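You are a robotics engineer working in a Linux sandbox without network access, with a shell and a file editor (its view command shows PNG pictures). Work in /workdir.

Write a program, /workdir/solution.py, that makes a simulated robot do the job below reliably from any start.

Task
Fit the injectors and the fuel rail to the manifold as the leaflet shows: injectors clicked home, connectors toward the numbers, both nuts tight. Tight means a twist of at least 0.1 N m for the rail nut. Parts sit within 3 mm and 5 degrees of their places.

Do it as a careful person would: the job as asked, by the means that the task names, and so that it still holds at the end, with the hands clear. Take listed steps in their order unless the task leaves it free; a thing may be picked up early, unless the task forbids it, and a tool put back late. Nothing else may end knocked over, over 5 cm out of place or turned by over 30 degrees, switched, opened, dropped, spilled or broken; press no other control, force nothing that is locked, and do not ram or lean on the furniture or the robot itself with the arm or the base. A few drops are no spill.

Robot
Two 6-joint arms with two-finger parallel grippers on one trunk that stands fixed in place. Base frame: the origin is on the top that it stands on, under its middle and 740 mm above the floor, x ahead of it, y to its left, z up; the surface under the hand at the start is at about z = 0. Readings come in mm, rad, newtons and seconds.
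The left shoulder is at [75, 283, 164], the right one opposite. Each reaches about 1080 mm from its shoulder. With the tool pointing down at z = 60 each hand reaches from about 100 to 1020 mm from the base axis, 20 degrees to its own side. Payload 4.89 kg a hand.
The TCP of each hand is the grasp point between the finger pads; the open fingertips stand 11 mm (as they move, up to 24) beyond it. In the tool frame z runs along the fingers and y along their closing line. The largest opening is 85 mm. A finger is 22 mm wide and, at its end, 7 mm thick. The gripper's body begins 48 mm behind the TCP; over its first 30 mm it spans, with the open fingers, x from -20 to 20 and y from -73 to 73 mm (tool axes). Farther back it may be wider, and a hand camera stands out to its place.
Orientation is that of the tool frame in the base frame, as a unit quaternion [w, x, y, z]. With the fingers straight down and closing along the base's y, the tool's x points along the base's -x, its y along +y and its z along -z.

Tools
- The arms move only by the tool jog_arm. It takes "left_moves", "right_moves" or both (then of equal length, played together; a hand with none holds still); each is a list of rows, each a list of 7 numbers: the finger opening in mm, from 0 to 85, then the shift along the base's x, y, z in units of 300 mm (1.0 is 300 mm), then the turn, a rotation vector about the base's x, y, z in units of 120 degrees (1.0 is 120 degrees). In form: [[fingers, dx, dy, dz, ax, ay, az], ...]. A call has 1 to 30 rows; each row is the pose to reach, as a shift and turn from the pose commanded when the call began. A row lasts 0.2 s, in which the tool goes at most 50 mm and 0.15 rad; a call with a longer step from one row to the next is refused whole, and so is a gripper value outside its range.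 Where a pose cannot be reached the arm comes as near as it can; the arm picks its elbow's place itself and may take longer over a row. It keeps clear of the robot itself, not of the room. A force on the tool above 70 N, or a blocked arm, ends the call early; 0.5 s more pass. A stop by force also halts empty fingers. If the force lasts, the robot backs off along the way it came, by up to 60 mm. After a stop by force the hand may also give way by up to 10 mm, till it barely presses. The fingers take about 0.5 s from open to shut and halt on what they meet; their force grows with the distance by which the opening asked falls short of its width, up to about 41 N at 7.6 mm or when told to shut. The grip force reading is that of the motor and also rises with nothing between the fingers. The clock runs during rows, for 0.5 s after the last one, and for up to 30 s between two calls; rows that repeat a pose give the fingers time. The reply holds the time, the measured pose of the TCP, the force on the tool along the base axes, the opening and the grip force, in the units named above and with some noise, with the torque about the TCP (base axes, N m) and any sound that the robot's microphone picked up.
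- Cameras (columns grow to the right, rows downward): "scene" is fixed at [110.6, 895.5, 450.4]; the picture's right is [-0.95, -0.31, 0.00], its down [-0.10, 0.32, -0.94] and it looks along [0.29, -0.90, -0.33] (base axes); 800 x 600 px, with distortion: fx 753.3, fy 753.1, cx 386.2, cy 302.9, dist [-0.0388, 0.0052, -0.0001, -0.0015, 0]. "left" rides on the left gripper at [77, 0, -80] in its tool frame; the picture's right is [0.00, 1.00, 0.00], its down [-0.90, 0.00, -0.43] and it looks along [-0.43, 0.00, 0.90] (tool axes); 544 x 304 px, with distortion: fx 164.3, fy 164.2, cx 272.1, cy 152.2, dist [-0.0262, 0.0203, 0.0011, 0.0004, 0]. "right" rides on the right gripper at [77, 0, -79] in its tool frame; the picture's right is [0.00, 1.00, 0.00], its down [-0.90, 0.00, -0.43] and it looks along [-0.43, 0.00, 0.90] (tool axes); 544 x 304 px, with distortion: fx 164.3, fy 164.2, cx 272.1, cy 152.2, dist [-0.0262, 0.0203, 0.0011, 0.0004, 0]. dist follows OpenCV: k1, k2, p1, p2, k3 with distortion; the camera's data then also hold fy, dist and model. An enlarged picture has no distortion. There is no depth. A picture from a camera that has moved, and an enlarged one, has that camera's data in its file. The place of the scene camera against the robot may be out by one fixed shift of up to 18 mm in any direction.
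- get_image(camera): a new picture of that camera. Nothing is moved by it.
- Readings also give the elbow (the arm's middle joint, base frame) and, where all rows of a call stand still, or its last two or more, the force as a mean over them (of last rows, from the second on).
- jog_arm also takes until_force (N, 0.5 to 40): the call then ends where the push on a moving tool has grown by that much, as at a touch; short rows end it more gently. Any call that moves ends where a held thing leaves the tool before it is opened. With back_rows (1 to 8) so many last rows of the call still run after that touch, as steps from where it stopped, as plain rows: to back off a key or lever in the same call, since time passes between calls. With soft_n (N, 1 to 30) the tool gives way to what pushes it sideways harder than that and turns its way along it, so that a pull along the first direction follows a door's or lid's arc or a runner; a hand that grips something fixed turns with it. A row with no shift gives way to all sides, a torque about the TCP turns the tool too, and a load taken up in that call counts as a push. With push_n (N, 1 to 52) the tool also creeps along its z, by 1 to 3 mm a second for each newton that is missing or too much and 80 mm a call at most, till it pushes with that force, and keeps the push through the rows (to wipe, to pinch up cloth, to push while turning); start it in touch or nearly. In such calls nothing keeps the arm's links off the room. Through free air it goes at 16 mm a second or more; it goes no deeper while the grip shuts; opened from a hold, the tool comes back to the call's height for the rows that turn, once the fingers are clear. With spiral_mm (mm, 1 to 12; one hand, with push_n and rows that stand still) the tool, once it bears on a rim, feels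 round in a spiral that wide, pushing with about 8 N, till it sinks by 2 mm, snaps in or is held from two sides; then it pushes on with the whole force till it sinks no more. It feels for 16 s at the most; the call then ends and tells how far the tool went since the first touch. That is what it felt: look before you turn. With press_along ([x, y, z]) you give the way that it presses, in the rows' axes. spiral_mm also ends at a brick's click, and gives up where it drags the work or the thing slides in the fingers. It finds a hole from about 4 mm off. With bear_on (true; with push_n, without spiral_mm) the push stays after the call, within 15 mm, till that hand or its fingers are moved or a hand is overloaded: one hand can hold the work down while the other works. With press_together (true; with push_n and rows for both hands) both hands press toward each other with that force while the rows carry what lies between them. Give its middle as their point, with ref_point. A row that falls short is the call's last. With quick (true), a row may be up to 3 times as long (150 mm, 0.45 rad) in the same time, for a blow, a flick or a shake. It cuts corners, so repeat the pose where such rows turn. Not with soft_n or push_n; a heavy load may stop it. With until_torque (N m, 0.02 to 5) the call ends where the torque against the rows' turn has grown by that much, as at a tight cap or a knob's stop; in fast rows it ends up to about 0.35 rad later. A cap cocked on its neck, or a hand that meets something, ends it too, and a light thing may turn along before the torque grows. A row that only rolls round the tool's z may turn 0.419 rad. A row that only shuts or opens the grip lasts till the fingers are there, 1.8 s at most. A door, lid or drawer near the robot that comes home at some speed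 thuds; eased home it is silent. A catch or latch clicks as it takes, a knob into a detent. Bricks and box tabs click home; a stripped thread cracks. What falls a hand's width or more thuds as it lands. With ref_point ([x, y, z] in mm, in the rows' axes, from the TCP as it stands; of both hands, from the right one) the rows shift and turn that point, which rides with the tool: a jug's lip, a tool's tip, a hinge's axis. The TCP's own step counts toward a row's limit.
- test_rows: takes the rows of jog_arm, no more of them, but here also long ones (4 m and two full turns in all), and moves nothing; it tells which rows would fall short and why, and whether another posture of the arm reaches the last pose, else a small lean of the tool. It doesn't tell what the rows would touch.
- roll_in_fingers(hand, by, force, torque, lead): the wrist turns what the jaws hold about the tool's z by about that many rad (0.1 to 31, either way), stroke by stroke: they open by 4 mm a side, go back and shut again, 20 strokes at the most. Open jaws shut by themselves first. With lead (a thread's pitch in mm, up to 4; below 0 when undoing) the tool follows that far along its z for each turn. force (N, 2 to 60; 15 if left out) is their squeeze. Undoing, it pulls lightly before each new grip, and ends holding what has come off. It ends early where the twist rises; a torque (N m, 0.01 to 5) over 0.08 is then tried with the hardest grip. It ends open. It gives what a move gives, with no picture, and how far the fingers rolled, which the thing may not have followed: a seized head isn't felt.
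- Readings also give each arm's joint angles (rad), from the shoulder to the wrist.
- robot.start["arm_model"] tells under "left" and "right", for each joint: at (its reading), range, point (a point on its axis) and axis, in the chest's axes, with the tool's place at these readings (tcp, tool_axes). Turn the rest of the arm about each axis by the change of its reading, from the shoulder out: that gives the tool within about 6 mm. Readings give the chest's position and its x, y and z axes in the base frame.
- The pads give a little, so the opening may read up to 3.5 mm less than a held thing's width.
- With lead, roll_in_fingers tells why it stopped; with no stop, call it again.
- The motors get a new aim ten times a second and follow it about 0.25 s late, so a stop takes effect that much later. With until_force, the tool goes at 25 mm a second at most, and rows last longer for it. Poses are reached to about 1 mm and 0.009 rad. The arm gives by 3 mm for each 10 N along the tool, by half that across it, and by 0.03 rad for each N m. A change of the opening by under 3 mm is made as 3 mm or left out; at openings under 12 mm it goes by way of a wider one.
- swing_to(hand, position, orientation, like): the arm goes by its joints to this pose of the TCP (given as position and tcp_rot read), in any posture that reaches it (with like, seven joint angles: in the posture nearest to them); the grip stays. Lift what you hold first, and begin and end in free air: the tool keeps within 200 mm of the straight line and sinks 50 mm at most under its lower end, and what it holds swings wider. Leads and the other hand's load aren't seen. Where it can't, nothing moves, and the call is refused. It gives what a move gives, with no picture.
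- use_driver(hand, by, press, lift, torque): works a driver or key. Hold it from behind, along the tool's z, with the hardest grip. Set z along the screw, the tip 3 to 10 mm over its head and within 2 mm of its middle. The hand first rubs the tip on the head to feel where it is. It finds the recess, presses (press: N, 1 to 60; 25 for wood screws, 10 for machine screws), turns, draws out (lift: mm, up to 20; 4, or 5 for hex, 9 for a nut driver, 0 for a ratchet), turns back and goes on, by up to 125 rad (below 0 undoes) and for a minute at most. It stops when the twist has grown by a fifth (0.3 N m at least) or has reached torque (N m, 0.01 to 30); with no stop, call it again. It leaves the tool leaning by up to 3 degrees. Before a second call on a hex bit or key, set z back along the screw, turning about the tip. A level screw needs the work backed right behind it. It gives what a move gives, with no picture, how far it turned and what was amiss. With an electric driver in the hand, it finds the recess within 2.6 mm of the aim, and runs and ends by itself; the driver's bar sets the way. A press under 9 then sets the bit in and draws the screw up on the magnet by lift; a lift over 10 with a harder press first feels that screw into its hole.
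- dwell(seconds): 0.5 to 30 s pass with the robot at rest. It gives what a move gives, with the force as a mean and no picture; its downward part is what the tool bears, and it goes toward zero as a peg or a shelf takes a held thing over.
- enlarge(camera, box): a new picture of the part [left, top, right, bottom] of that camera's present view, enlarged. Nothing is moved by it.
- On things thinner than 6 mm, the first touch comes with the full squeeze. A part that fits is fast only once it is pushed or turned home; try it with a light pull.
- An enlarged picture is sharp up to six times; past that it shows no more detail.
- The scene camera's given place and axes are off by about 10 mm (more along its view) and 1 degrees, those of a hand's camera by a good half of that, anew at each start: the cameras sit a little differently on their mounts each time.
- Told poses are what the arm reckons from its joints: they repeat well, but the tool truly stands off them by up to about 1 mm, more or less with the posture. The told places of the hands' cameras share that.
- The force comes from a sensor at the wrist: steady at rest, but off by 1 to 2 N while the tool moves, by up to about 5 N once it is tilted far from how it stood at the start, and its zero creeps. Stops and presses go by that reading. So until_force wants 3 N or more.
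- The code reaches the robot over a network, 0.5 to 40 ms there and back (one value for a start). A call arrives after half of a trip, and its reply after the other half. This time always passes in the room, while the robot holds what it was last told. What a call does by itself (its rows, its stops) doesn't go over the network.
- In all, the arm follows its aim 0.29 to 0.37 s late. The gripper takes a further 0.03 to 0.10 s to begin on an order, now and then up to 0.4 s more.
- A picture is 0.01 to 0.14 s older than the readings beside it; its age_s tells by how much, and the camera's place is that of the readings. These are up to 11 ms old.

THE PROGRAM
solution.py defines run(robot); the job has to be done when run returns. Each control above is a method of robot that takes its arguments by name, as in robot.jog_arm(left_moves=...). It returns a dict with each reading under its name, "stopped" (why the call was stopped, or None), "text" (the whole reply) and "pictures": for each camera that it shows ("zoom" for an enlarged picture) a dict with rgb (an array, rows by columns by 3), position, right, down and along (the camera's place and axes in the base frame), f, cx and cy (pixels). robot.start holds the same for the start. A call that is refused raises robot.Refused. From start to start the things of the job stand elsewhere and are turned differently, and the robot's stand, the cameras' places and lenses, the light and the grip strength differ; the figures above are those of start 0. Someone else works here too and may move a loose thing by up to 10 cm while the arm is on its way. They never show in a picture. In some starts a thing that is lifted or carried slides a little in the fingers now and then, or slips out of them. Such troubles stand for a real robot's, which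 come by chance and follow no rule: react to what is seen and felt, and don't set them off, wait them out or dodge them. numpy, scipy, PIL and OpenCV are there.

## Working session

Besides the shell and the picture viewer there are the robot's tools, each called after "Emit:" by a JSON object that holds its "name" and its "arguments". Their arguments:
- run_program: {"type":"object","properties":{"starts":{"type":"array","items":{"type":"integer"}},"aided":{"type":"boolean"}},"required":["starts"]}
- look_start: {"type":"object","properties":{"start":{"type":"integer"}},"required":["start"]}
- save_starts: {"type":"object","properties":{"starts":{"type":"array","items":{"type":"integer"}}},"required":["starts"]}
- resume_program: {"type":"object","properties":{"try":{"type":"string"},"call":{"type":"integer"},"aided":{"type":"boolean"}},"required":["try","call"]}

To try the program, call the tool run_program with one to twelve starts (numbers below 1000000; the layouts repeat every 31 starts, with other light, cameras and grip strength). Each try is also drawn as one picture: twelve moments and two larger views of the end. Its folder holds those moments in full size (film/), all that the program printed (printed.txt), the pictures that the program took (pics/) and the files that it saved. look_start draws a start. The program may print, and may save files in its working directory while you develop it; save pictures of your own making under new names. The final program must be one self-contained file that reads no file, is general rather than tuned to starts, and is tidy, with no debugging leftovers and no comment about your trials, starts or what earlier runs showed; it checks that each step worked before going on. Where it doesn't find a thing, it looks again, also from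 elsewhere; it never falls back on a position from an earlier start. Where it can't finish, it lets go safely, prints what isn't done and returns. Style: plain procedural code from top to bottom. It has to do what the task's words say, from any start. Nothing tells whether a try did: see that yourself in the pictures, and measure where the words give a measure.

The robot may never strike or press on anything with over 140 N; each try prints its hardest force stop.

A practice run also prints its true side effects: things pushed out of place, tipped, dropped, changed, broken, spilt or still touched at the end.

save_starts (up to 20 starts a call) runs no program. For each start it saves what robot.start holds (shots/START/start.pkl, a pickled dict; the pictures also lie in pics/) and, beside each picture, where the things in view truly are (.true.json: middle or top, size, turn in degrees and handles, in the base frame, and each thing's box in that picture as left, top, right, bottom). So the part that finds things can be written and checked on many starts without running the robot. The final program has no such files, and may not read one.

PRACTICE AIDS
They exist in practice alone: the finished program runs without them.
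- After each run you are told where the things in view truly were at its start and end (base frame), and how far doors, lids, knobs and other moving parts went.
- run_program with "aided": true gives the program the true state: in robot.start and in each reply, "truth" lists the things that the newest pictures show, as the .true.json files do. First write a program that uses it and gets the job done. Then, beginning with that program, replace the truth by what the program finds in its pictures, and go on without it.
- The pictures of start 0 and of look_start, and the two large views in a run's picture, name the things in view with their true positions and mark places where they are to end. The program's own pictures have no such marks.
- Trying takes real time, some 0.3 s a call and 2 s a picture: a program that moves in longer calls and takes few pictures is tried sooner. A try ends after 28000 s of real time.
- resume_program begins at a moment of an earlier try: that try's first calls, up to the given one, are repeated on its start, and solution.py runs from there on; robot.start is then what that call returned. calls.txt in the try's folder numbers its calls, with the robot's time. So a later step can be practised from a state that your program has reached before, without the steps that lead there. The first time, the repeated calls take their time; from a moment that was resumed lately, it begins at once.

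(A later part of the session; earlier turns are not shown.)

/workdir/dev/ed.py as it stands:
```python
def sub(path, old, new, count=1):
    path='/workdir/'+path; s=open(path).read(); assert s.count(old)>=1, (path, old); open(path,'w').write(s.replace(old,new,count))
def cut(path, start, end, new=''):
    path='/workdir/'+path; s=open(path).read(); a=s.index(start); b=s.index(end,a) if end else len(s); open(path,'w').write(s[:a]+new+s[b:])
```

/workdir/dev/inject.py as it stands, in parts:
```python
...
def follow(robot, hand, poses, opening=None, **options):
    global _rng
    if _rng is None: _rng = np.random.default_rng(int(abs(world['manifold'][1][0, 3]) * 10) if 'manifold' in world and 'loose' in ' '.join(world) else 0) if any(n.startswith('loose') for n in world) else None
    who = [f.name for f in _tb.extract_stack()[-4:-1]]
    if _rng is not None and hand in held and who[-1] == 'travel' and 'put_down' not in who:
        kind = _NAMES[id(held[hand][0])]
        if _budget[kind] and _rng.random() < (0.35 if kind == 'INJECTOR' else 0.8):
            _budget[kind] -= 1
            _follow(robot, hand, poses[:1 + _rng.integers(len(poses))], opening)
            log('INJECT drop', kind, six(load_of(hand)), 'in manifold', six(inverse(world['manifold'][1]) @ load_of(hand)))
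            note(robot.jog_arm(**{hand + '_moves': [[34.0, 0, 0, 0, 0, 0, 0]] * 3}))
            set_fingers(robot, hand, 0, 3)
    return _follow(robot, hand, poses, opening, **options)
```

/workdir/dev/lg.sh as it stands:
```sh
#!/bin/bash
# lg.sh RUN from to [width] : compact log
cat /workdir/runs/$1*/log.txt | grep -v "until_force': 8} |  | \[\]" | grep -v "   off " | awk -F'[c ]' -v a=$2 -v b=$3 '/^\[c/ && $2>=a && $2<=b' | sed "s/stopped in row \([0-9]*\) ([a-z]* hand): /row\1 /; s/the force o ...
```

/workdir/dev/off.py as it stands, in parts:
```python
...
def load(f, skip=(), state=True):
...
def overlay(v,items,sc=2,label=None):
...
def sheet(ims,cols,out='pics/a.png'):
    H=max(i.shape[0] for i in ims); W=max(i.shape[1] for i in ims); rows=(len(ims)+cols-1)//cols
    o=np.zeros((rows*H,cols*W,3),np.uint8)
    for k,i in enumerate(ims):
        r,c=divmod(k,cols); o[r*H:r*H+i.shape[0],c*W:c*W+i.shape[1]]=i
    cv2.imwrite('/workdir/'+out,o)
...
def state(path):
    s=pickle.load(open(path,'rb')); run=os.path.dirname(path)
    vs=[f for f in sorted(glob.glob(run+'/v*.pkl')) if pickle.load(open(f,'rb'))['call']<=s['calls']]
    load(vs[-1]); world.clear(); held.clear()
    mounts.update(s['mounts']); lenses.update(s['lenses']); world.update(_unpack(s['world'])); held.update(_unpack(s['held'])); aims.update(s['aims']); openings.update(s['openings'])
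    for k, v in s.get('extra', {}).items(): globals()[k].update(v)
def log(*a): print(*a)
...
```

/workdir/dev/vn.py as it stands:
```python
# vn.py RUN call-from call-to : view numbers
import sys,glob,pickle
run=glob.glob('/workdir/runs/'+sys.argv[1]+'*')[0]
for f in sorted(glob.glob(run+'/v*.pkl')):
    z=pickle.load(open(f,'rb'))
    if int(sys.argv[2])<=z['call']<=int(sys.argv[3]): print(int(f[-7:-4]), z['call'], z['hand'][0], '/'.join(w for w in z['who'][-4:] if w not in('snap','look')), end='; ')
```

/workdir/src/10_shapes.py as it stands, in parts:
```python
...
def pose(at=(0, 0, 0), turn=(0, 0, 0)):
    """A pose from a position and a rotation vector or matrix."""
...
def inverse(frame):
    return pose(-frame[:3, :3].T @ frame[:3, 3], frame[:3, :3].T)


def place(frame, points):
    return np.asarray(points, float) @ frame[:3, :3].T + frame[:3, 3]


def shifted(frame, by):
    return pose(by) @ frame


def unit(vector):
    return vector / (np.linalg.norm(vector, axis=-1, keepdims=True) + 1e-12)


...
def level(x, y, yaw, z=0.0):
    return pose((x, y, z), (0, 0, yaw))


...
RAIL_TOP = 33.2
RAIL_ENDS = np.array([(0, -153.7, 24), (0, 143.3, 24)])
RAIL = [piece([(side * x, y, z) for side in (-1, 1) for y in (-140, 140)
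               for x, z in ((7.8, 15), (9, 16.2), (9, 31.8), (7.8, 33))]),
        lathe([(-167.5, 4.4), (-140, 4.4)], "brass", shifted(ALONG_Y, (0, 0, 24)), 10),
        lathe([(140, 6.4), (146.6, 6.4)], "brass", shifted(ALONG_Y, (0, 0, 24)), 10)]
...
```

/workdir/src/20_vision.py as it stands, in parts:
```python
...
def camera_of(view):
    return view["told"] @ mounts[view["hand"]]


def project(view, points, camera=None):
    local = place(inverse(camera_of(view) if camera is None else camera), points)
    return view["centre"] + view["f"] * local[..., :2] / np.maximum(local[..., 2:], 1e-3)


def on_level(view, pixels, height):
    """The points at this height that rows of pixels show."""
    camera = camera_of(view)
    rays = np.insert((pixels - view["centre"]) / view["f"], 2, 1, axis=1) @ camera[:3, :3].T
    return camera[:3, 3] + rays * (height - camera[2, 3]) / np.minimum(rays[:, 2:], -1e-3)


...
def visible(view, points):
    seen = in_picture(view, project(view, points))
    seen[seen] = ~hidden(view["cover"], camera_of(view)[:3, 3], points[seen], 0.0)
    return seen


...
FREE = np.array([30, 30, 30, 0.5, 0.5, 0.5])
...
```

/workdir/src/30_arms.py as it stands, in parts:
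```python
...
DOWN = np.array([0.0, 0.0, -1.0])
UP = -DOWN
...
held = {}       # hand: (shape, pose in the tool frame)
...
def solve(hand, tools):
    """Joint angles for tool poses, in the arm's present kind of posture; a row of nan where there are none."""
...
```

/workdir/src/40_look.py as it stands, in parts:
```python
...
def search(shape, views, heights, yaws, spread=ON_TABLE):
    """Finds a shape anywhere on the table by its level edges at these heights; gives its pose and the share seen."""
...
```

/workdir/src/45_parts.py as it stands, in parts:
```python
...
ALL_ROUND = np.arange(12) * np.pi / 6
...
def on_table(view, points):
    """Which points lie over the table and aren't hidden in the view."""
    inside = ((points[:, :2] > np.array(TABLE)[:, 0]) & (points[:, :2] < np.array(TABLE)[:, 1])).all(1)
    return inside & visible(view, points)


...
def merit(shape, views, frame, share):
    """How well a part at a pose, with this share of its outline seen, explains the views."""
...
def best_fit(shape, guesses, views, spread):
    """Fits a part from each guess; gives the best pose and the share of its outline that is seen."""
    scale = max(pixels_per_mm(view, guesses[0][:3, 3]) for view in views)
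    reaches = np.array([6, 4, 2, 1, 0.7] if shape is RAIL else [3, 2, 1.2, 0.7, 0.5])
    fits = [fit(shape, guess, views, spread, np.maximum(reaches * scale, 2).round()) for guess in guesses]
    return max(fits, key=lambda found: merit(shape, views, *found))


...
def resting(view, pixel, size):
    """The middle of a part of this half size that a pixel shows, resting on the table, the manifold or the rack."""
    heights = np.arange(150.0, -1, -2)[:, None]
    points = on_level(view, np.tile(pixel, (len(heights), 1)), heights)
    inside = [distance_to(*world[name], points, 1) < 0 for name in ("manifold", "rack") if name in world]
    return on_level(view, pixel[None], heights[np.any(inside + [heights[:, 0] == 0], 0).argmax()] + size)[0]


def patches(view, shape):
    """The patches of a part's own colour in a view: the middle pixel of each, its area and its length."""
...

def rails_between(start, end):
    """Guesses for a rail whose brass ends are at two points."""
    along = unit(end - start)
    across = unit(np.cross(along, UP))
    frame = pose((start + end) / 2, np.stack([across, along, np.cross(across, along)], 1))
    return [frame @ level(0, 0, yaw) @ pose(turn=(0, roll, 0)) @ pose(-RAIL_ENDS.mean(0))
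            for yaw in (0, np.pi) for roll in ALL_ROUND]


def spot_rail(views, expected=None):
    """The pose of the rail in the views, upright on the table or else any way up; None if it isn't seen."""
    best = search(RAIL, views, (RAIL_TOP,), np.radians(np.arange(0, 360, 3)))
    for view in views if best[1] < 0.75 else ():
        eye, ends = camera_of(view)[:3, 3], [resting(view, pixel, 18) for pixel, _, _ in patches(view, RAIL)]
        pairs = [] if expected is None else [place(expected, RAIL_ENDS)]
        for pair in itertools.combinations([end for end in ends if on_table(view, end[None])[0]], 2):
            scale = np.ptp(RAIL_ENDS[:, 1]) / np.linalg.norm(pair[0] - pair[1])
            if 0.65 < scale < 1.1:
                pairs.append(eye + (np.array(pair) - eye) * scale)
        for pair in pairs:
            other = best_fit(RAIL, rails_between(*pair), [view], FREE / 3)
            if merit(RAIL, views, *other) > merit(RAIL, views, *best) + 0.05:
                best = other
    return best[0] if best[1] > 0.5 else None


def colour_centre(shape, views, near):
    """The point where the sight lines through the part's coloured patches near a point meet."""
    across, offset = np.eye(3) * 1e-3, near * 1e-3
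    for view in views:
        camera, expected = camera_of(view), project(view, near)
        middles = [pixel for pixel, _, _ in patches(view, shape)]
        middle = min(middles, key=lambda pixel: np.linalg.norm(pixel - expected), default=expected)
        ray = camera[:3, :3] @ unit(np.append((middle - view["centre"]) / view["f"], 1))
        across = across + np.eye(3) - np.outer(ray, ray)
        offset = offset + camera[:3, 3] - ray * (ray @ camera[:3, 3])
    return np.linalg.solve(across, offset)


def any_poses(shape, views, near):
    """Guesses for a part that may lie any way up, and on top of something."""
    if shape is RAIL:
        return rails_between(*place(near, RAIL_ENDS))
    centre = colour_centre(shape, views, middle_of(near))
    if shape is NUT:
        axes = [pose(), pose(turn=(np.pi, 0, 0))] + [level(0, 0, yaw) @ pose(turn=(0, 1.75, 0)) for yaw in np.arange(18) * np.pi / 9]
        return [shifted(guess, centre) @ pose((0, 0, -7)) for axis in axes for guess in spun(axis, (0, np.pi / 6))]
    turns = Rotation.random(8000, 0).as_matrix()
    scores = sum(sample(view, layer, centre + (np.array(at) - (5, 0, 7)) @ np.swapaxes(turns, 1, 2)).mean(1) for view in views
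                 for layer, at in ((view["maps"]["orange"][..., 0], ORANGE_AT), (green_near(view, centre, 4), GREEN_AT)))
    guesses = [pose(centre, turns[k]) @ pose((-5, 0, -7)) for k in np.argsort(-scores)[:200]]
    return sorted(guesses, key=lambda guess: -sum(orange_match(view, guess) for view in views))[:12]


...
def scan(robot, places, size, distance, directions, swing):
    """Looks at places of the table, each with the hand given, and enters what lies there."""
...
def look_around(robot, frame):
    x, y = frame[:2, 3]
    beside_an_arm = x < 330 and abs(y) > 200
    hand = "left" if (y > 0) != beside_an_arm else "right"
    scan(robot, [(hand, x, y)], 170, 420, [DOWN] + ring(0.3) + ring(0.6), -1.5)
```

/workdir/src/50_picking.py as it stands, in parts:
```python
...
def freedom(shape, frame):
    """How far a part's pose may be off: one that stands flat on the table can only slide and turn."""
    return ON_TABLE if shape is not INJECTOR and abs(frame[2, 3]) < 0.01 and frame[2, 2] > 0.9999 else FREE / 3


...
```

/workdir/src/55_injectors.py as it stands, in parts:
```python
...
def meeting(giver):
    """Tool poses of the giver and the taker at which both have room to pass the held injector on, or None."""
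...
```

```bash
cd /workdir && grep -h "INJECT" runs/025_start*/log.txt | sed 's/ r[0-9]*\]/]/; s/  */ /g' | awk '{print}' | cut -c1-60 | head -0; for s in 1 2 3 4 11 12 16 18; do echo "start $s"; grep -h "INJECT" runs/025_start$s/log.txt | sed 's/ r[0-9]*\]/]/; s/  */ /g; s/INJECT drop//' | sed -E 's/\[ ?([-0-9.]+) ([-0-9.]+) ([-0-9.]+) [^]]*\]/(\1 \2 \3)/g'; done; dev/lg.sh 025_start3 255 345 | cut -c1-170
```

```text
start 1
[c81 t189]  INJECTOR (218.15 65.91 76.8) in manifold (-117.57 34.86 76.8)
[c110 t249]  INJECTOR (304.04 -4.55 146.15) in manifold (-31.57 -35.48 146.15)
[c293 t601]  RAIL (406.46 -98.33 179.93) in manifold (70.98 -129.12 179.93)
[c410 t904]  NUT (371.45 106.27 165.35) in manifold (35.68 75.44 165.35)
start 2
[c83 t193]  INJECTOR (285.45 16.87 116.27) in manifold (-0.69 -114.18 116.27)
[c176 t395]  INJECTOR (299.22 168.04 222.58) in manifold (12.49 37.04 222.58)
[c319 t680]  RAIL (289.5 122.7 207.93) in manifold (2.95 -8.34 207.93)
start 3
[c90 t220]  INJECTOR (239.21 -4.29 192.88) in manifold (-97.06 -33.61 192.88)
[c119 t281]  INJECTOR (301. -84. 212.85) in manifold (-35.53 -113.52 212.85)
[c305 t623]  RAIL (369.02 -122.74 189.53) in manifold (32.36 -152.48 189.53)
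[c432 t1047]  NUT (387.22 -47.41 221.75) in manifold (50.8 -77.22 221.75)
start 4
[c102 t214]  INJECTOR (358.78 112.05 206.15) in manifold (22.85 81.71 206.15)
[c132 t285]  INJECTOR (333.47 -86.32 183.46) in manifold (-2.74 -116.63 183.46)
[c277 t632]  RAIL (380.55 -41.75 184.13) in manifold (44.4 -72.12 184.13)
start 11
[c111 t235]  INJECTOR (284.27 167.51 117.36) in manifold (-0.45 38.3 117.36)
[c130 t270]  INJECTOR (285.05 166.6 117.) in manifold (0.33 37.39 117.)
[c261 t526]  RAIL (358.72 11.51 194.73) in manifold (73.8 -117.79 194.73)
start 12
[c124 t282]  INJECTOR (330.76 -32.71 165.24) in manifold (-4.25 -63.55 165.24)
[c143 t330]  INJECTOR (329.98 80.25 200.36) in manifold (-4.71 49.41 200.36)
start 16
[c81 t179]  INJECTOR (234.53 219.27 119.17) in manifold (-101.51 88.11 119.17)
[c102 t231]  INJECTOR (296.51 -36.75 145.13) in manifold (-38.9 -167.75 145.13)
[c389 t844]  RAIL (441.37 -182.13 177.53) in manifold (106.32 -312.77 177.53)
start 18
[c119 t254]  INJECTOR (285.66 -33.9 116.91) in manifold (1.11 -113.94 116.91)
[c140 t299]  INJECTOR (230.48 -79.57 290.58) in manifold (-53.98 -159.7 290.58)
[c291 t606]  RAIL (361.88 -29.69 191.23) in manifold (77.33 -109.58 191.23)
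[c255 t529] seated [ 0.05 0.04 -0.26 -0.08 0.08 -0.28] 0.9 T-me [-1.1 0.4 0.3] yaw -90.0 tilt 0/0
[c260 t541] confirm [197.68 357.15 9.6 78.61 -50.77 -58.2 ] 0.74 0.59 [ 0. 0.05 -0. -0.08 0. 0.31] T-me [-1.1 0.4 -0.1] yaw -70.0 tilt 90/88
[c264 t553] confirm [197.43 357.21 9.48 79.72 -51.68 -57.91] 0.72 0.69 [-0.13 -0.14 0.21 1.36 -0.14 -0.05] T-me [-0.8 0.4 0. ] yaw -70.0 tilt 90/90
[c264 t553] grip right 0.1 1.5 [ -1.25 16.6 -16.89 66.35 71.55 -65.92] 32
[c272 t568] measured [-0.5 0.35 -0.1 0.67 -0.82 -0.3 ] 0.67 T-me [-0.6 1. -0. ] yaw -44.0 tilt 63/64
[c272 t568] room [6.25]
[c275 t574] both [-0.7, 0.0, 1.9] [-1.1, 2.2, -3.7] 19.6 18.9
[c282 t588] measured [-0.41 -0.32 0.15 -0.54 0.14 0.28] 0.74 T-me [-1.2 0.4 0.5] yaw -90.0 tilt 0/1
[c284 t590] jog_arm left {'until_force': 6} | row11 FORCE | [] [335.9, 68.1, 96.9] F [0.7, 0.4, 1.1] M [-0.05, 0.04, 0.02] op 19.6 41.8
[c284 t592] touch [-0.2 -0.15 1.11 0.16 0.08 -0.13]
[c286 t592] measured [ 0.37 0.12 0.43 -0.05 0.46 -0.2 ] 0.76 T-me [-0.9 0.3 -0.5] yaw -90.0 tilt 0/1
[c287 t592] jog_arm left {'push_n': 18, , 'soft_n': 3} | | [] [336.2, 67.8, 96.6] F [0.2, 1.3, 18.2] M [0.05, 0.19, 0.03] op 19.6 41.9
[c288 t595] jog_arm left {'push_n': 28, , 'soft_n': 3} | | ['heard: snap'] [335.8, 67.9, 95.7] F [1.2, 1.4, 25.8] M [0.13, 0.23, 0.01] op 19.6 42.0
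[c288 t597] pressed True [ 0.37 -0.12 0.33 -0.58 0.32 -0.33]
[c293 t600] seated [ 0.04 -0.07 -0.15 0.02 0.09 -0.36] 0.89 T-me [-1. 0.3 0.2] yaw -90.0 tilt 0/0
[c298 t611] confirm [ 323.81 -291.76 -0. 0. -0. -55.01] 0.88 0.89 [ 0. -0. -0. 0. -0. -0.] T-me [-0.1 0.3 0. ] yaw -145.0 tilt 0/0
[c300 t614] confirm [ 323.8 -291.77 0. 0. -0. -54.83] 0.88 0.81 [ 0. -0.02 0. -0. -0. 0.18] T-me [-0.2 0.4 -0. ] yaw -145.0 tilt 0/0
[c300 t614] grip right -0.7 0.3 [ 0. 0. 35.17 127.28 -127.28 0. ] 40
[c305 t623] INJECT drop RAIL [ 369.02 -122.74 189.53 -0.24 0.08 -21.92] in manifold [ 32.36 -152.48 189.53 -0.24 0.08 -22.11]
[c307 t626] TROUBLE the rail the part has slipped out of the right hand
[c314 t639] TROUBLE the rail the loose rail 21 isn't where it was
[c322 t663] any pose [ 342.5 -123.8 18.46 117.67 -24. 118.18] 0.33 0.44 T-me [ 14.2 -21.2 2.1] yaw -110.0 tilt 53/90
[c322 t663] confirm [ 342.46 -123.28 18.28 121. -23.57 115.41] 0.38 0.25 [-0.21 -0.47 -0.22 0.41 -2.89 -0.46] T-me [ 13.4 -21.8 3.2] yaw -110.0 tilt 53/93
[c322 t663] TROUBLE the rail the part has moved
```

```bash
cd /workdir && cat > /tmp/t.py <<'EOF'
exec(open('/workdir/dev/off.py').read())
import re
for run in sorted(glob.glob('runs/0[12]*_start*')):
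    if not os.path.exists(run+'/log.txt'): continue
    L=open(run+'/log.txt').read().split('\n'); last=None; inj=False
    for l in L:
        if re.search(r'\] (grip|both) ',l): last=l; inj=False
        if 'INJECT' in l: inj=True
        if 'slipped' in l and not inj:
            c=int(re.match(r'\[c(\d+)',l)[1]); f=f'{run}/state{c:04d}.pkl'
            if os.path.exists(f):
                s=pickle.load(open(f,'rb')); T=s['leads'][-1]; M=s['world']['manifold'][1]
                print(run[5:], l[:12], l.split('TROUBLE')[1][:14], '| since', last[:26] if last else '', '| at', place(inverse(M),T[:3,3]).round(0))
EOF
python3 /tmp/t.py; dev/lg.sh 025_start3 323 375 | cut -c1-170
```

```text
019_start1 [c158 t282 r  injector 3 th | since [c152 t272 r251] grip righ | at [-106.   73.   89.]
021_start1 [c80 t169 r1  injector 1 th | since [c75 t157 r140] grip right | at [-39.  49. 178.]
021_start1 [c108 t232 r  injector 1 th | since [c104 t221 r197] both [-1. | at [-13. 111. 119.]
021_start1 [c299 t600 r  the rail the  | since [c294 t590 r565] grip righ | at [  84. -178.  169.]
022_start5 [c100 t197 r  injector 2 th | since [c96 t190 r190] grip left  | at [-116.   61.   57.]
022_start5 [c192 t355 r  injector 4 th | since [c187 t347 r347] grip left | at [-11. -99. 191.]
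022_start8 [c184 t346 r  injector 4 th | since [c180 t335 r345] both [-0. | at [  -2. -105.  123.]
022_start8 [c236 t433 r  the rail the  | since [c232 t426 r435] grip righ | at [  52. -353.   49.]
023_start13 [c151 t302 r  the third inj | since [c147 t294 r329] grip left | at [  3. 453.  60.]
023_start13 [c167 t330 r  the third inj | since [c162 t320 r353] grip left | at [ 49. 273. 144.]
023_start14 [c187 t402 r  the fourth in | since [c182 t388 r486] grip righ | at [-111.   68.  303.]
025_start1 [c64 t153 r1  the first inj | since [c60 t143 r174] grip left  | at [-16. -66.  69.]
025_start16 [c65 t143 r1  the first inj | since [c60 t131 r142] grip right | at [-138. -217.  134.]
[c346 t734] any pose [ 361.1 -111.06 67.72 22.72 127. -11.08] 0.35 0.37 T-me [ 17.2 -20.5 -2.3] yaw -110.0 tilt 53/129
[c346 t734] confirm [ 359.81 -110.29 39.89 8.47 57.57 -19.57] 0.36 0.22 [ 0.09 0.91 0.01 -0.42 -0.48 -0.71] T-me [ -3.1 -13.1 6.8] yaw -110.0 tilt 53/58
[c346 t734] TROUBLE the rail the part has moved
[c350 t750] any pose [ 354.91 -125.04 47.75 69.87 -39.04 150.97] 0.53 0.6 T-me [ 18.5 -17.4 -35.2] yaw -110.0 tilt 53/56
[c350 t750] confirm [ 354.96 -125.16 47.48 69.23 -38.96 151.15] 0.59 0.53 [-0.23 0.18 -0.06 -0.01 0.46 -0.01] T-me [ 18.7 -17.4 -34.9] yaw -110.0 tilt 53/55
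[c352 t758] confirm [ 355.38 -125.28 48.68 68.66 -38.64 151.4 ] 0.59 0.63 [ 0.63 -0.44 1.03 0.17 0.43 -0.05] T-me [ 18.4 -17.4 -36.2] yaw -110.0 tilt 53/55
[c352 t758] grip right -0.7 1.5 [ 0. -3.03 34.75 -118.85 -118.85 -16.44] 40
[c361 t776] measured [ 0. 0.9 0.67 1.36 0. -0.02] 0.52 T-me [-38.3 21.5 -0.6] yaw 90.0 tilt 1/1
[c361 t776] measured anew [-0.01 1.03 -0.2 0.87 -0. 0.04] 0.58 T-me [-38.4 21.2 0.2] yaw 90.0 tilt 1/1
[c363 t780] jog_arm right {'until_force': 6} | row12 FORCE | [] [335.7, 26.2, 131.5] F [-0.4, 1.0, -2.2] M [-0.1, -0.04, 0.01] op 18.9 41.5
[c363 t783] touch [-0.4 0.11 0.49 -0. -0.06 -0.13]
[c364 t783] jog_arm right {'push_n': 15, , 'soft_n': 3} | | [] [336.0, 26.1, 131.3] F [-2.4, 2.2, 13.4] M [-0.2, -0.06, 0.09] op 18.9 41.7
[c364 t785] pressed [ 0.05 0.15 0.3 0.24 -0.34 0.16]
[c369 t788] seated [-0.1 0.15 0.16 0.26 -0. 0.48] 0.66 T-me [-39.1 21.6 -0.1] yaw 90.0 tilt 0/0
[c372 t797] TROUBLE the first nut the loose nut 22 isn't where it was
```

```bash
cd /workdir && dev/lg.sh 025_start11 300 325 | cut -c1-170 | head -8; dev/lg.sh 025_start18 291 345 | cut -c1-170 | head -20; cat > /tmp/t.py <<'EOF'
exec(open('/workdir/dev/off.py').read())
state(sorted(glob.glob('runs/025_start11/state*'))[-1])
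hand=next(iter(held)); shape,in_hand=held[hand]; print(inverse(in_hand).round(2))
EOF
python3 /tmp/t.py; python3 dev/vn.py 025_start18 293 310;echo; python3 dev/vn.py 025_start3 308 352; echo; python3 dev/vn.py 025_start2 320 340; echo; python3 dev/vn.py 025_start4 278 290
```

```text
[c302 t645] measured [ 0.01 -0.73 0.9 -0.15 0.05 -0.12] 0.57 T-me [ 75.9 -393.2 -138.9] yaw -122.0 tilt 0/0
[c302 t645] measured anew [ 0.02 -0.59 0.96 -0.06 0.09 -0.17] 0.58 T-me [ 75.9 -393.3 -138.9] yaw -122.0 tilt 0/0
[c304 t650] jog_arm right {'until_force': 6} | row11 FORCE | [] [285.6, 110.8, 133.0] F [-0.4, 0.9, 0.8] M [-0.36, -0.03, 0.02] op 18.7 50.7
[c304 t652] touch [ 0.29 -0.03 0.66 -0.02 -0.18 -0.09]
[c305 t652] jog_arm right {'push_n': 15, , 'soft_n': 3} | | [] [285.5, 110.7, 132.7] F [-2.9, -0.9, 14.1] M [-0.52, -0.03, -0.08] op 18.7 50.5
[c305 t654] pressed [ 0.36 0.02 0.44 0.22 -0.42 -0.15]
[c310 t658] seated [ 0.16 0.38 0.75 0.12 -0.06 -0.15] 0.61 T-me [ 76.4 -394.4 -96.7] yaw -122.0 tilt 0/0
[c315 t669] any pose [ 184.11 179.91 14. -175.81 37.18 -0.54] 0.22 0.75 T-me [43.8 -7.9 0. ] yaw 36.0 tilt 0/180
[c291 t606] INJECT drop RAIL [361.88 -29.69 191.23 -0.32 0.16 -10.87] in manifold [ 77.33 -109.58 191.23 -0.32 0.16 -10.77]
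[c292 t606] jog_arm right {} | | ['heard: thud'] [362.0, -29.5, 226.5] F [-0.2, -0.3, 0.5] M [0.05, -0.04, 0.0] op 34.0 0.0
[c293 t610] TROUBLE the rail the part has slipped out of the right hand
[c302 t633] confirm [499.48 -51.72 33.78 -10.14 179.03 -0.16] 0.9 0.92 [ 0.05 0.02 -0.06 -0.01 -0.01 -0.01] T-me [ 0. -0.7 0.4] yaw -84.0 tilt 180/179
[c304 t636] confirm [ 500.06 -51.91 33.52 10.33 -179.56 -0.21] 0.87 0.76 [-0.55 -0.24 0.27 -0.28 0.81 -0.1 ] T-me [-0.3 -0.5 0.5] yaw -84.0 tilt 180/180
[c304 t636] grip right -0.7 16.5 [ -0. -113.96 8.83 0.11 0.11 -90. ] 40
[c307 t642] TROUBLE the rail the loose rail 18 isn't gripped
[c309 t643] jog_arm right {'until_force': 25} | | [] [513.5, -165.1, 84.8] F [-0.5, 0.1, 0.2] M [-0.01, -0.03, -0.02] op 33.6 0.1
[c314 t666] confirm [ 499.75 -52.06 33.27 10.3 -178.91 -0.24] 0.78 0.87 [ 0. 0. -0. -0. -0. -0.] T-me [ 0.1 -0.4 0.5] yaw -83.0 tilt 180/179
[c316 t670] confirm [ 499.63 -52.14 33.55 10.27 -178.9 -0.17] 0.77 0.73 [ 0.13 -0.06 -0.27 0.04 0.02 0.02] T-me [ 0.3 -0.3 0.2] yaw -83.0 tilt 180/179
[c316 t670] grip left -0.7 16.7 [ 0. -113.96 8.83 0.12 -0.12 90. ] 40
[c319 t676] TROUBLE the rail the loose rail 18 isn't gripped
[c321 t677] jog_arm left {'until_force': 25} | | [] [513.6, -165.2, 84.5] F [0.7, -0.3, 0.0] M [0.05, 0.13, 0.0] op 33.6 0.1
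[c344 t759] confirm [ 499.86 -52.21 32.98 10.54 -179.52 -0.42] 0.85 0.88 [ 0.01 0. -0.01 0. -0.01 0. ] T-me [ 0.8 -0.2 1. ] yaw -83.0 tilt 180/180
[[ -1.    -0.     0.    -0.06]
 [  0.    -1.    -0.     0.  ]
 [  0.    -0.     1.   -17.17]
 [  0.     0.     0.     1.  ]]
92 297 r look_around/scan; 93 300 r pick/inspect; 94 302 r pick/inspect; 95 304 r fetch_upright/fetch/pick; 
95 311 r look_around/scan; 96 314 r pick/inspect; 97 317 r look_around/scan; 98 320 r pick/inspect; 99 322 r pick/inspect; 100 326 l survey/scan; 101 328 l survey/scan; 102 330 l survey/scan; 103 332 l survey/scan; 104 335 r survey/scan; 105 337 r survey/scan; 106 339 r survey/scan; 107 341 r survey/scan; 108 344 r pick/inspect; 109 346 r pick/inspect; 110 348 r pick/inspect; 111 350 r pick/inspect; 112 352 r fetch_upright/fetch/pick; 
99 325 l look_around/scan; 100 327 l survey/scan; 101 329 l survey/scan; 102 331 l survey/scan; 103 333 l survey/scan; 104 336 r survey/scan; 105 338 r survey/scan; 106 340 r survey/scan; 
85 283 r look_around/scan; 86 288 l survey/scan; 87 290 l survey/scan; 
```

```bash
cd /workdir && cat > dev/mshow.py <<'EOF'
# mshow.py cols scale RUN:n ... : plain views with brass patches marked
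exec(open('/workdir/dev/off.py').read())
ims=[]
for a in sys.argv[3:]:
    r,n=a.split(':'); v=load(f'runs/{r}/v{int(n):03d}.pkl','loose'); sc=float(sys.argv[2])
    im=overlay(v,[],sc,f"{r[4:]} {n} c{v['z']['call']}")
    for p,area,l in patches(v,RAIL): cv2.circle(im,tuple((p*sc).astype(int)),12,(0,0,255),1)
    ims.append(im)
sheet(ims,int(sys.argv[1]))
EOF
python3 dev/vn.py 025_start2 320 375 | tr ';' '\n' | grep -v survey | tr '\n' ';'; python3 dev/vn.py 025_start1 293 345 | tr ';' '\n' | grep -v survey | tr '\n' ';'; python3 dev/mshow.py 3 1.15 025_start3:95 025_start3:96 025_start3:98 025_start3:111 025_start2:99 025_start2:104 025_start4:85 025_start4:88 025_start1:92
```

```text
99 325 l look_around/scan; 108 344 r pick/inspect; 109 346 r pick/inspect; 110 348 r pick/inspect; 111 350 r pick/inspect; ; ;
```

View /workdir/pics/a.png

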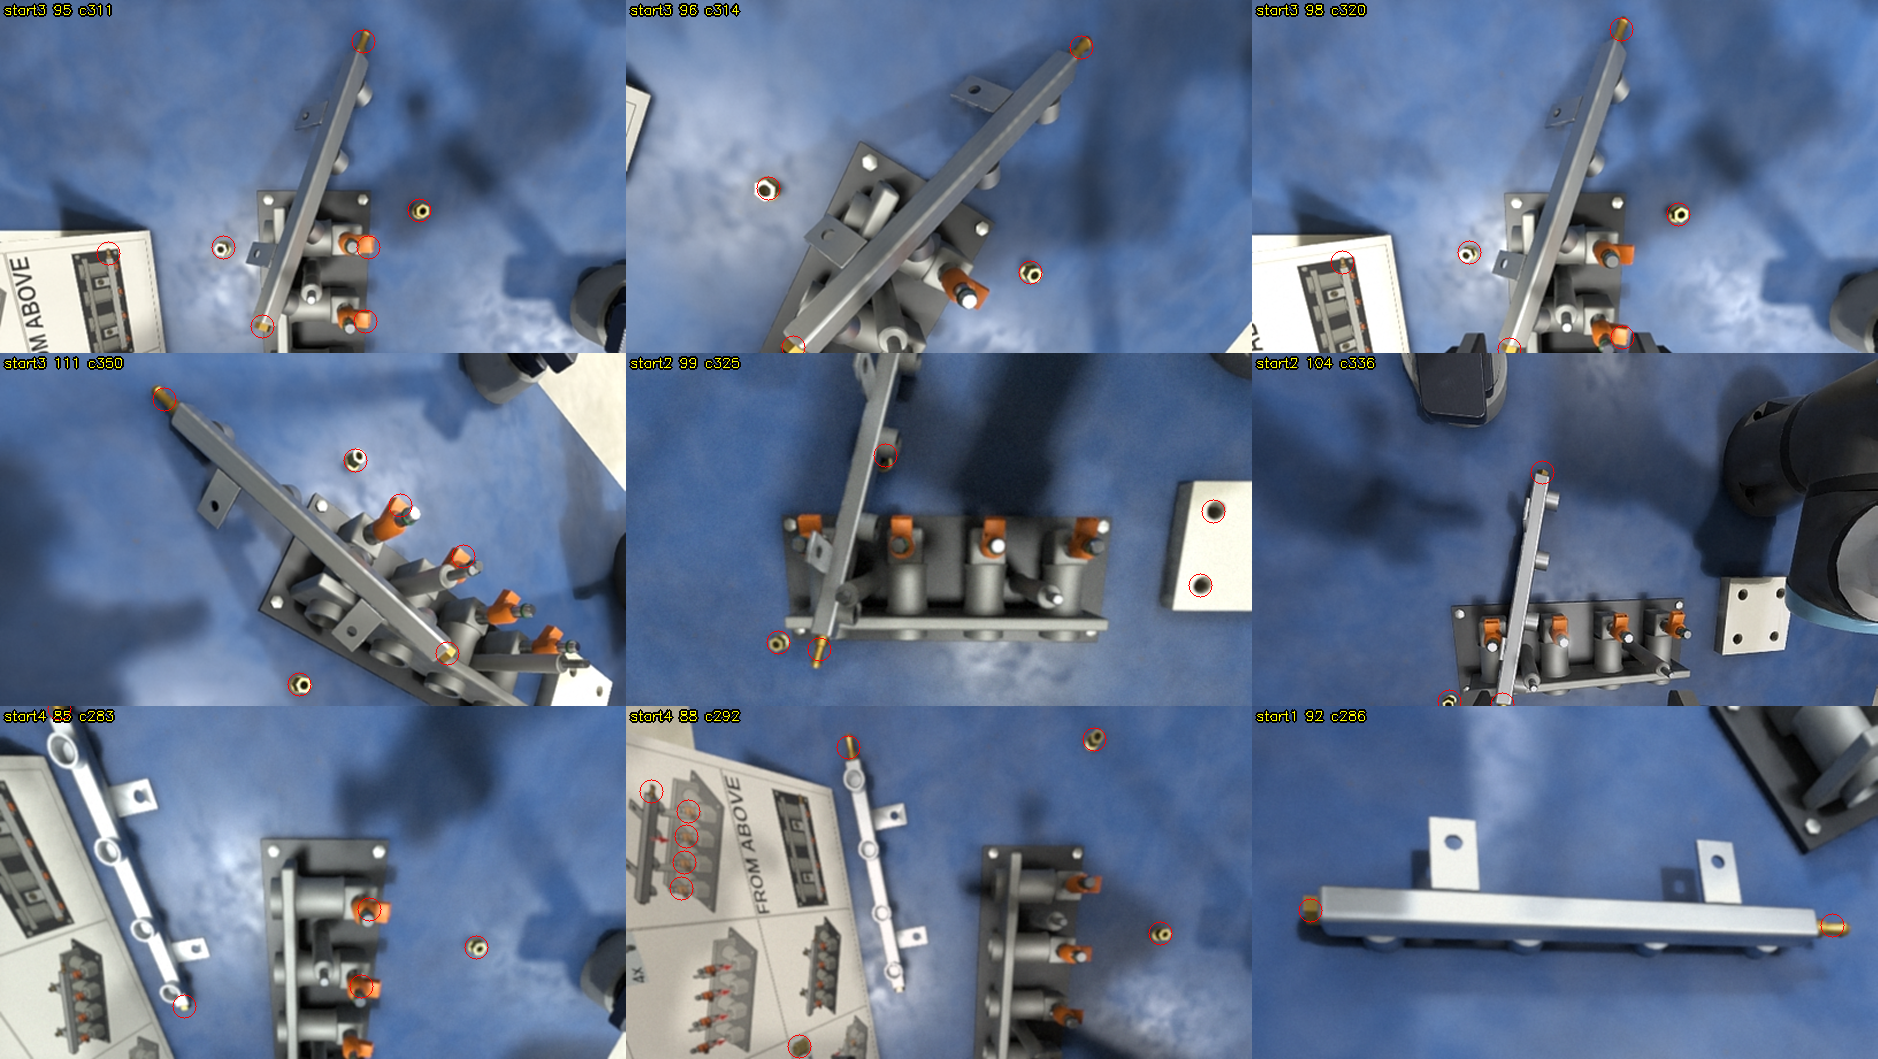

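```bash
cd /workdir && cat > /tmp/e5.py <<'EOF'
exec(open('/workdir/dev/ed.py').read())
cut('src/45_parts.py','def rails_between(','def any_poses(','''def rails_between(start, end):
    """Guesses for a rail whose brass ends are at two points."""
    along = unit(end - start)
    across = unit(np.cross(along, UP))
    frame = pose((start + end) / 2, np.stack([across, along, np.cross(across, along)], 1))
    return [frame @ level(0, 0, yaw) @ pose(turn=(0, roll, 0)) @ pose(-RAIL_ENDS.mean(0))
            for yaw in (0, np.pi) for roll in ALL_ROUND]


def brass_pairs(view):
    """Pairs of points behind brass patches that may be the ends of the rail, level or leaning."""
    eye, ends = camera_of(view)[:3, 3], [resting(view, pixel, 18) for pixel, _, _ in patches(view, RAIL)]
    pairs = []
    for pair in itertools.combinations([end for end in ends if on_table(view, end[None])[0]], 2):
        for heights in ((18, 18), (18, 110), (110, 18), (110, 110)):
            rays = np.array([(end - eye) * (height - eye[2]) / (end[2] - eye[2]) for end, height in zip(pair, heights)])
            scale = np.ptp(RAIL_ENDS[:, 1]) / np.linalg.norm(rays[0] - rays[1])
            if abs(scale - 1) < 0.11 and (eye + rays * scale)[:, 2].min() > -10:
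                pairs.append(eye + rays * scale)
    return pairs


def spot_rail(views, expected=None):
    """The pose of the rail in the views, upright on the table or else any way up; None if it isn't seen."""
    best = search(RAIL, views, (RAIL_TOP,), np.radians(np.arange(0, 360, 3)))
    if best[1] < 0.75:
        bars = [place(frame, RAIL_ENDS) for frame in (shifted(best[0], DOWN * 10), expected) if frame is not None]
        for view in views:
            for pair in brass_pairs(view) + [bar for bar in bars if visible(view, np.linspace(*bar, 8)).sum() > 5]:
                other = best_fit(RAIL, rails_between(*pair), [view], FREE / 3)
                if merit(RAIL, views, *other) > merit(RAIL, views, *best) + 0.03:
                    best = other
    return best[0] if best[1] > 0.45 else None


def colour_centre(shape, views, near):
    """The point near another at which sight lines through the part's coloured patches meet."""
    lines, meetings = [], []
    for view in views:
        eye, pixels = camera_of(view)[:3, 3], [pixel for pixel, _, _ in patches(view, shape)] or [project(view, near)]
        lines.append([(eye, np.eye(3) - np.outer(ray, ray)) for ray in unit(on_level(view, np.array(pixels), 0) - eye)])
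    for chosen in itertools.product(*lines):
        point = np.linalg.solve(sum((across for _, across in chosen), np.eye(3) * 1e-3),
                                sum((across @ eye for eye, across in chosen), near * 1e-3))
        miss = sum(np.linalg.norm(across @ (point - eye)) for eye, across in chosen)
        meetings.append((miss + 0.15 * np.linalg.norm(point - near), point))
    return min(meetings, key=lambda meeting: meeting[0])[1]


''')
sub('src/45_parts.py','''        return rails_between(*place(near, RAIL_ENDS))
''','''        ends = place(near, RAIL_ENDS)
        return rails_between(*ends) + rails_between(*(colour_centre(RAIL, views, end) for end in ends))
''')
sub('src/45_parts.py','''    """Guesses for a part that may lie any way up, and on top of something."""''','''    """Guesses from two views for a part that may lie any way up, and on top of something."""''')
sub('src/45_parts.py','scan(robot, [(hand, x, y)], 170, 420,','scan(robot, [(hand, x, y)], 200, 440,')
EOF
python3 /tmp/e5.py
cat > dev/t22.py <<'EOF'
# rail in awkward poses: single views, and inspect pairs
exec(open('/workdir/dev/off.py').read())
import time
def err(v,T):
    t=[t for t in v['z']['truth'] if 'fuel rail' in t['name']][0]
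    return f"e{(np.array(t['centre'])-place(T,(19,-10.5,17))).round(0)} tilt {t['tilt']}/{np.degrees(np.arccos(T[2,2].clip(-1,1))):.0f}"
ims=[]
for a in sys.argv[1:]:
    r,ns=a.split(':'); vs=[]; t0=time.time()
    for n in ns.split(','):
        f=f'runs/{r}/v{int(n):03d}.pkl'; z=pickle.load(open(f,'rb')); vs.append(load(f,[n for n in z['world'] if n.startswith('loose')]))
    T=spot_rail(vs[:1]); l=a+' '
    if T is None: print(l,'none'); ims.append(overlay(vs[0],[],1.15,a)); continue
    f=best_fit(RAIL,[T],vs[:1],FREE/30); l+=f"{f[1]:.2f} m{merit(RAIL,vs[:1],*f):.2f} "+err(vs[0],T)
    if len(vs)>1:
        f=best_fit(RAIL,[T],vs,freedom(RAIL,T)); l+=f" | {f[1]:.2f} m{merit(RAIL,vs,*f):.2f} {err(vs[1],f[0])}"
        g=best_fit(RAIL,any_poses(RAIL,vs,f[0]),vs,FREE/3); l+=f" | {g[1]:.2f} m{merit(RAIL,vs,*g):.2f} {err(vs[1],g[0])}"; T=g[0]
    ims.append(overlay(vs[-1],[(RAIL,T)],1.15,a))
    print(l,f"{time.time()-t0:.0f}s",flush=True)
sheet(ims,3)
EOF
OMP_NUM_THREADS=1 python3 dev/t22.py 025_start3:95 025_start3:96 025_start3:98,99 025_start3:110,111 025_start2:99 025_start2:104 025_start2:108,109 025_start4:85 025_start4:88
```

```text
025_start3:95 0.80 m0.65 e[-1.  1. -1.] tilt 53/51 7s
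025_start3:96 0.82 m0.62 e[-1.  1. -3.] tilt 53/53 8s
025_start3:98,99 0.44 m0.10 e[-8. -2. 23.] tilt 53/0 | 0.28 m-0.07 e[-8. -1. 23.] tilt 53/0 | 0.38 m0.02 e[ 14. -18.   2.] tilt 53/91 10s
025_start3:110,111 0.87 m0.73 e[-1.  1. -1.] tilt 53/51 | 0.82 m0.66 e[-0.  1. -0.] tilt 53/52 | 0.82 m0.66 e[-0.  0. -0.] tilt 53/53 16s
025_start2:99 0.48 m0.08 e[75.  9. 53.] tilt 97/0 15s
025_start2:104 0.54 m0.24 e[ 43. -26.  53.] tilt 97/0 8s
025_start2:108,109 0.85 m0.24 e[-303.  -18.   53.] tilt 97/0 | 0.79 m0.22 e[-303.  -17.   53.] tilt 97/0 | 0.59 m0.15 e[-305.  -26.   50.] tilt 97/156 9s
025_start4:85  none
025_start4:88 0.66 m0.24 e[ 142. -129.    0.] tilt 180/0 8s
```

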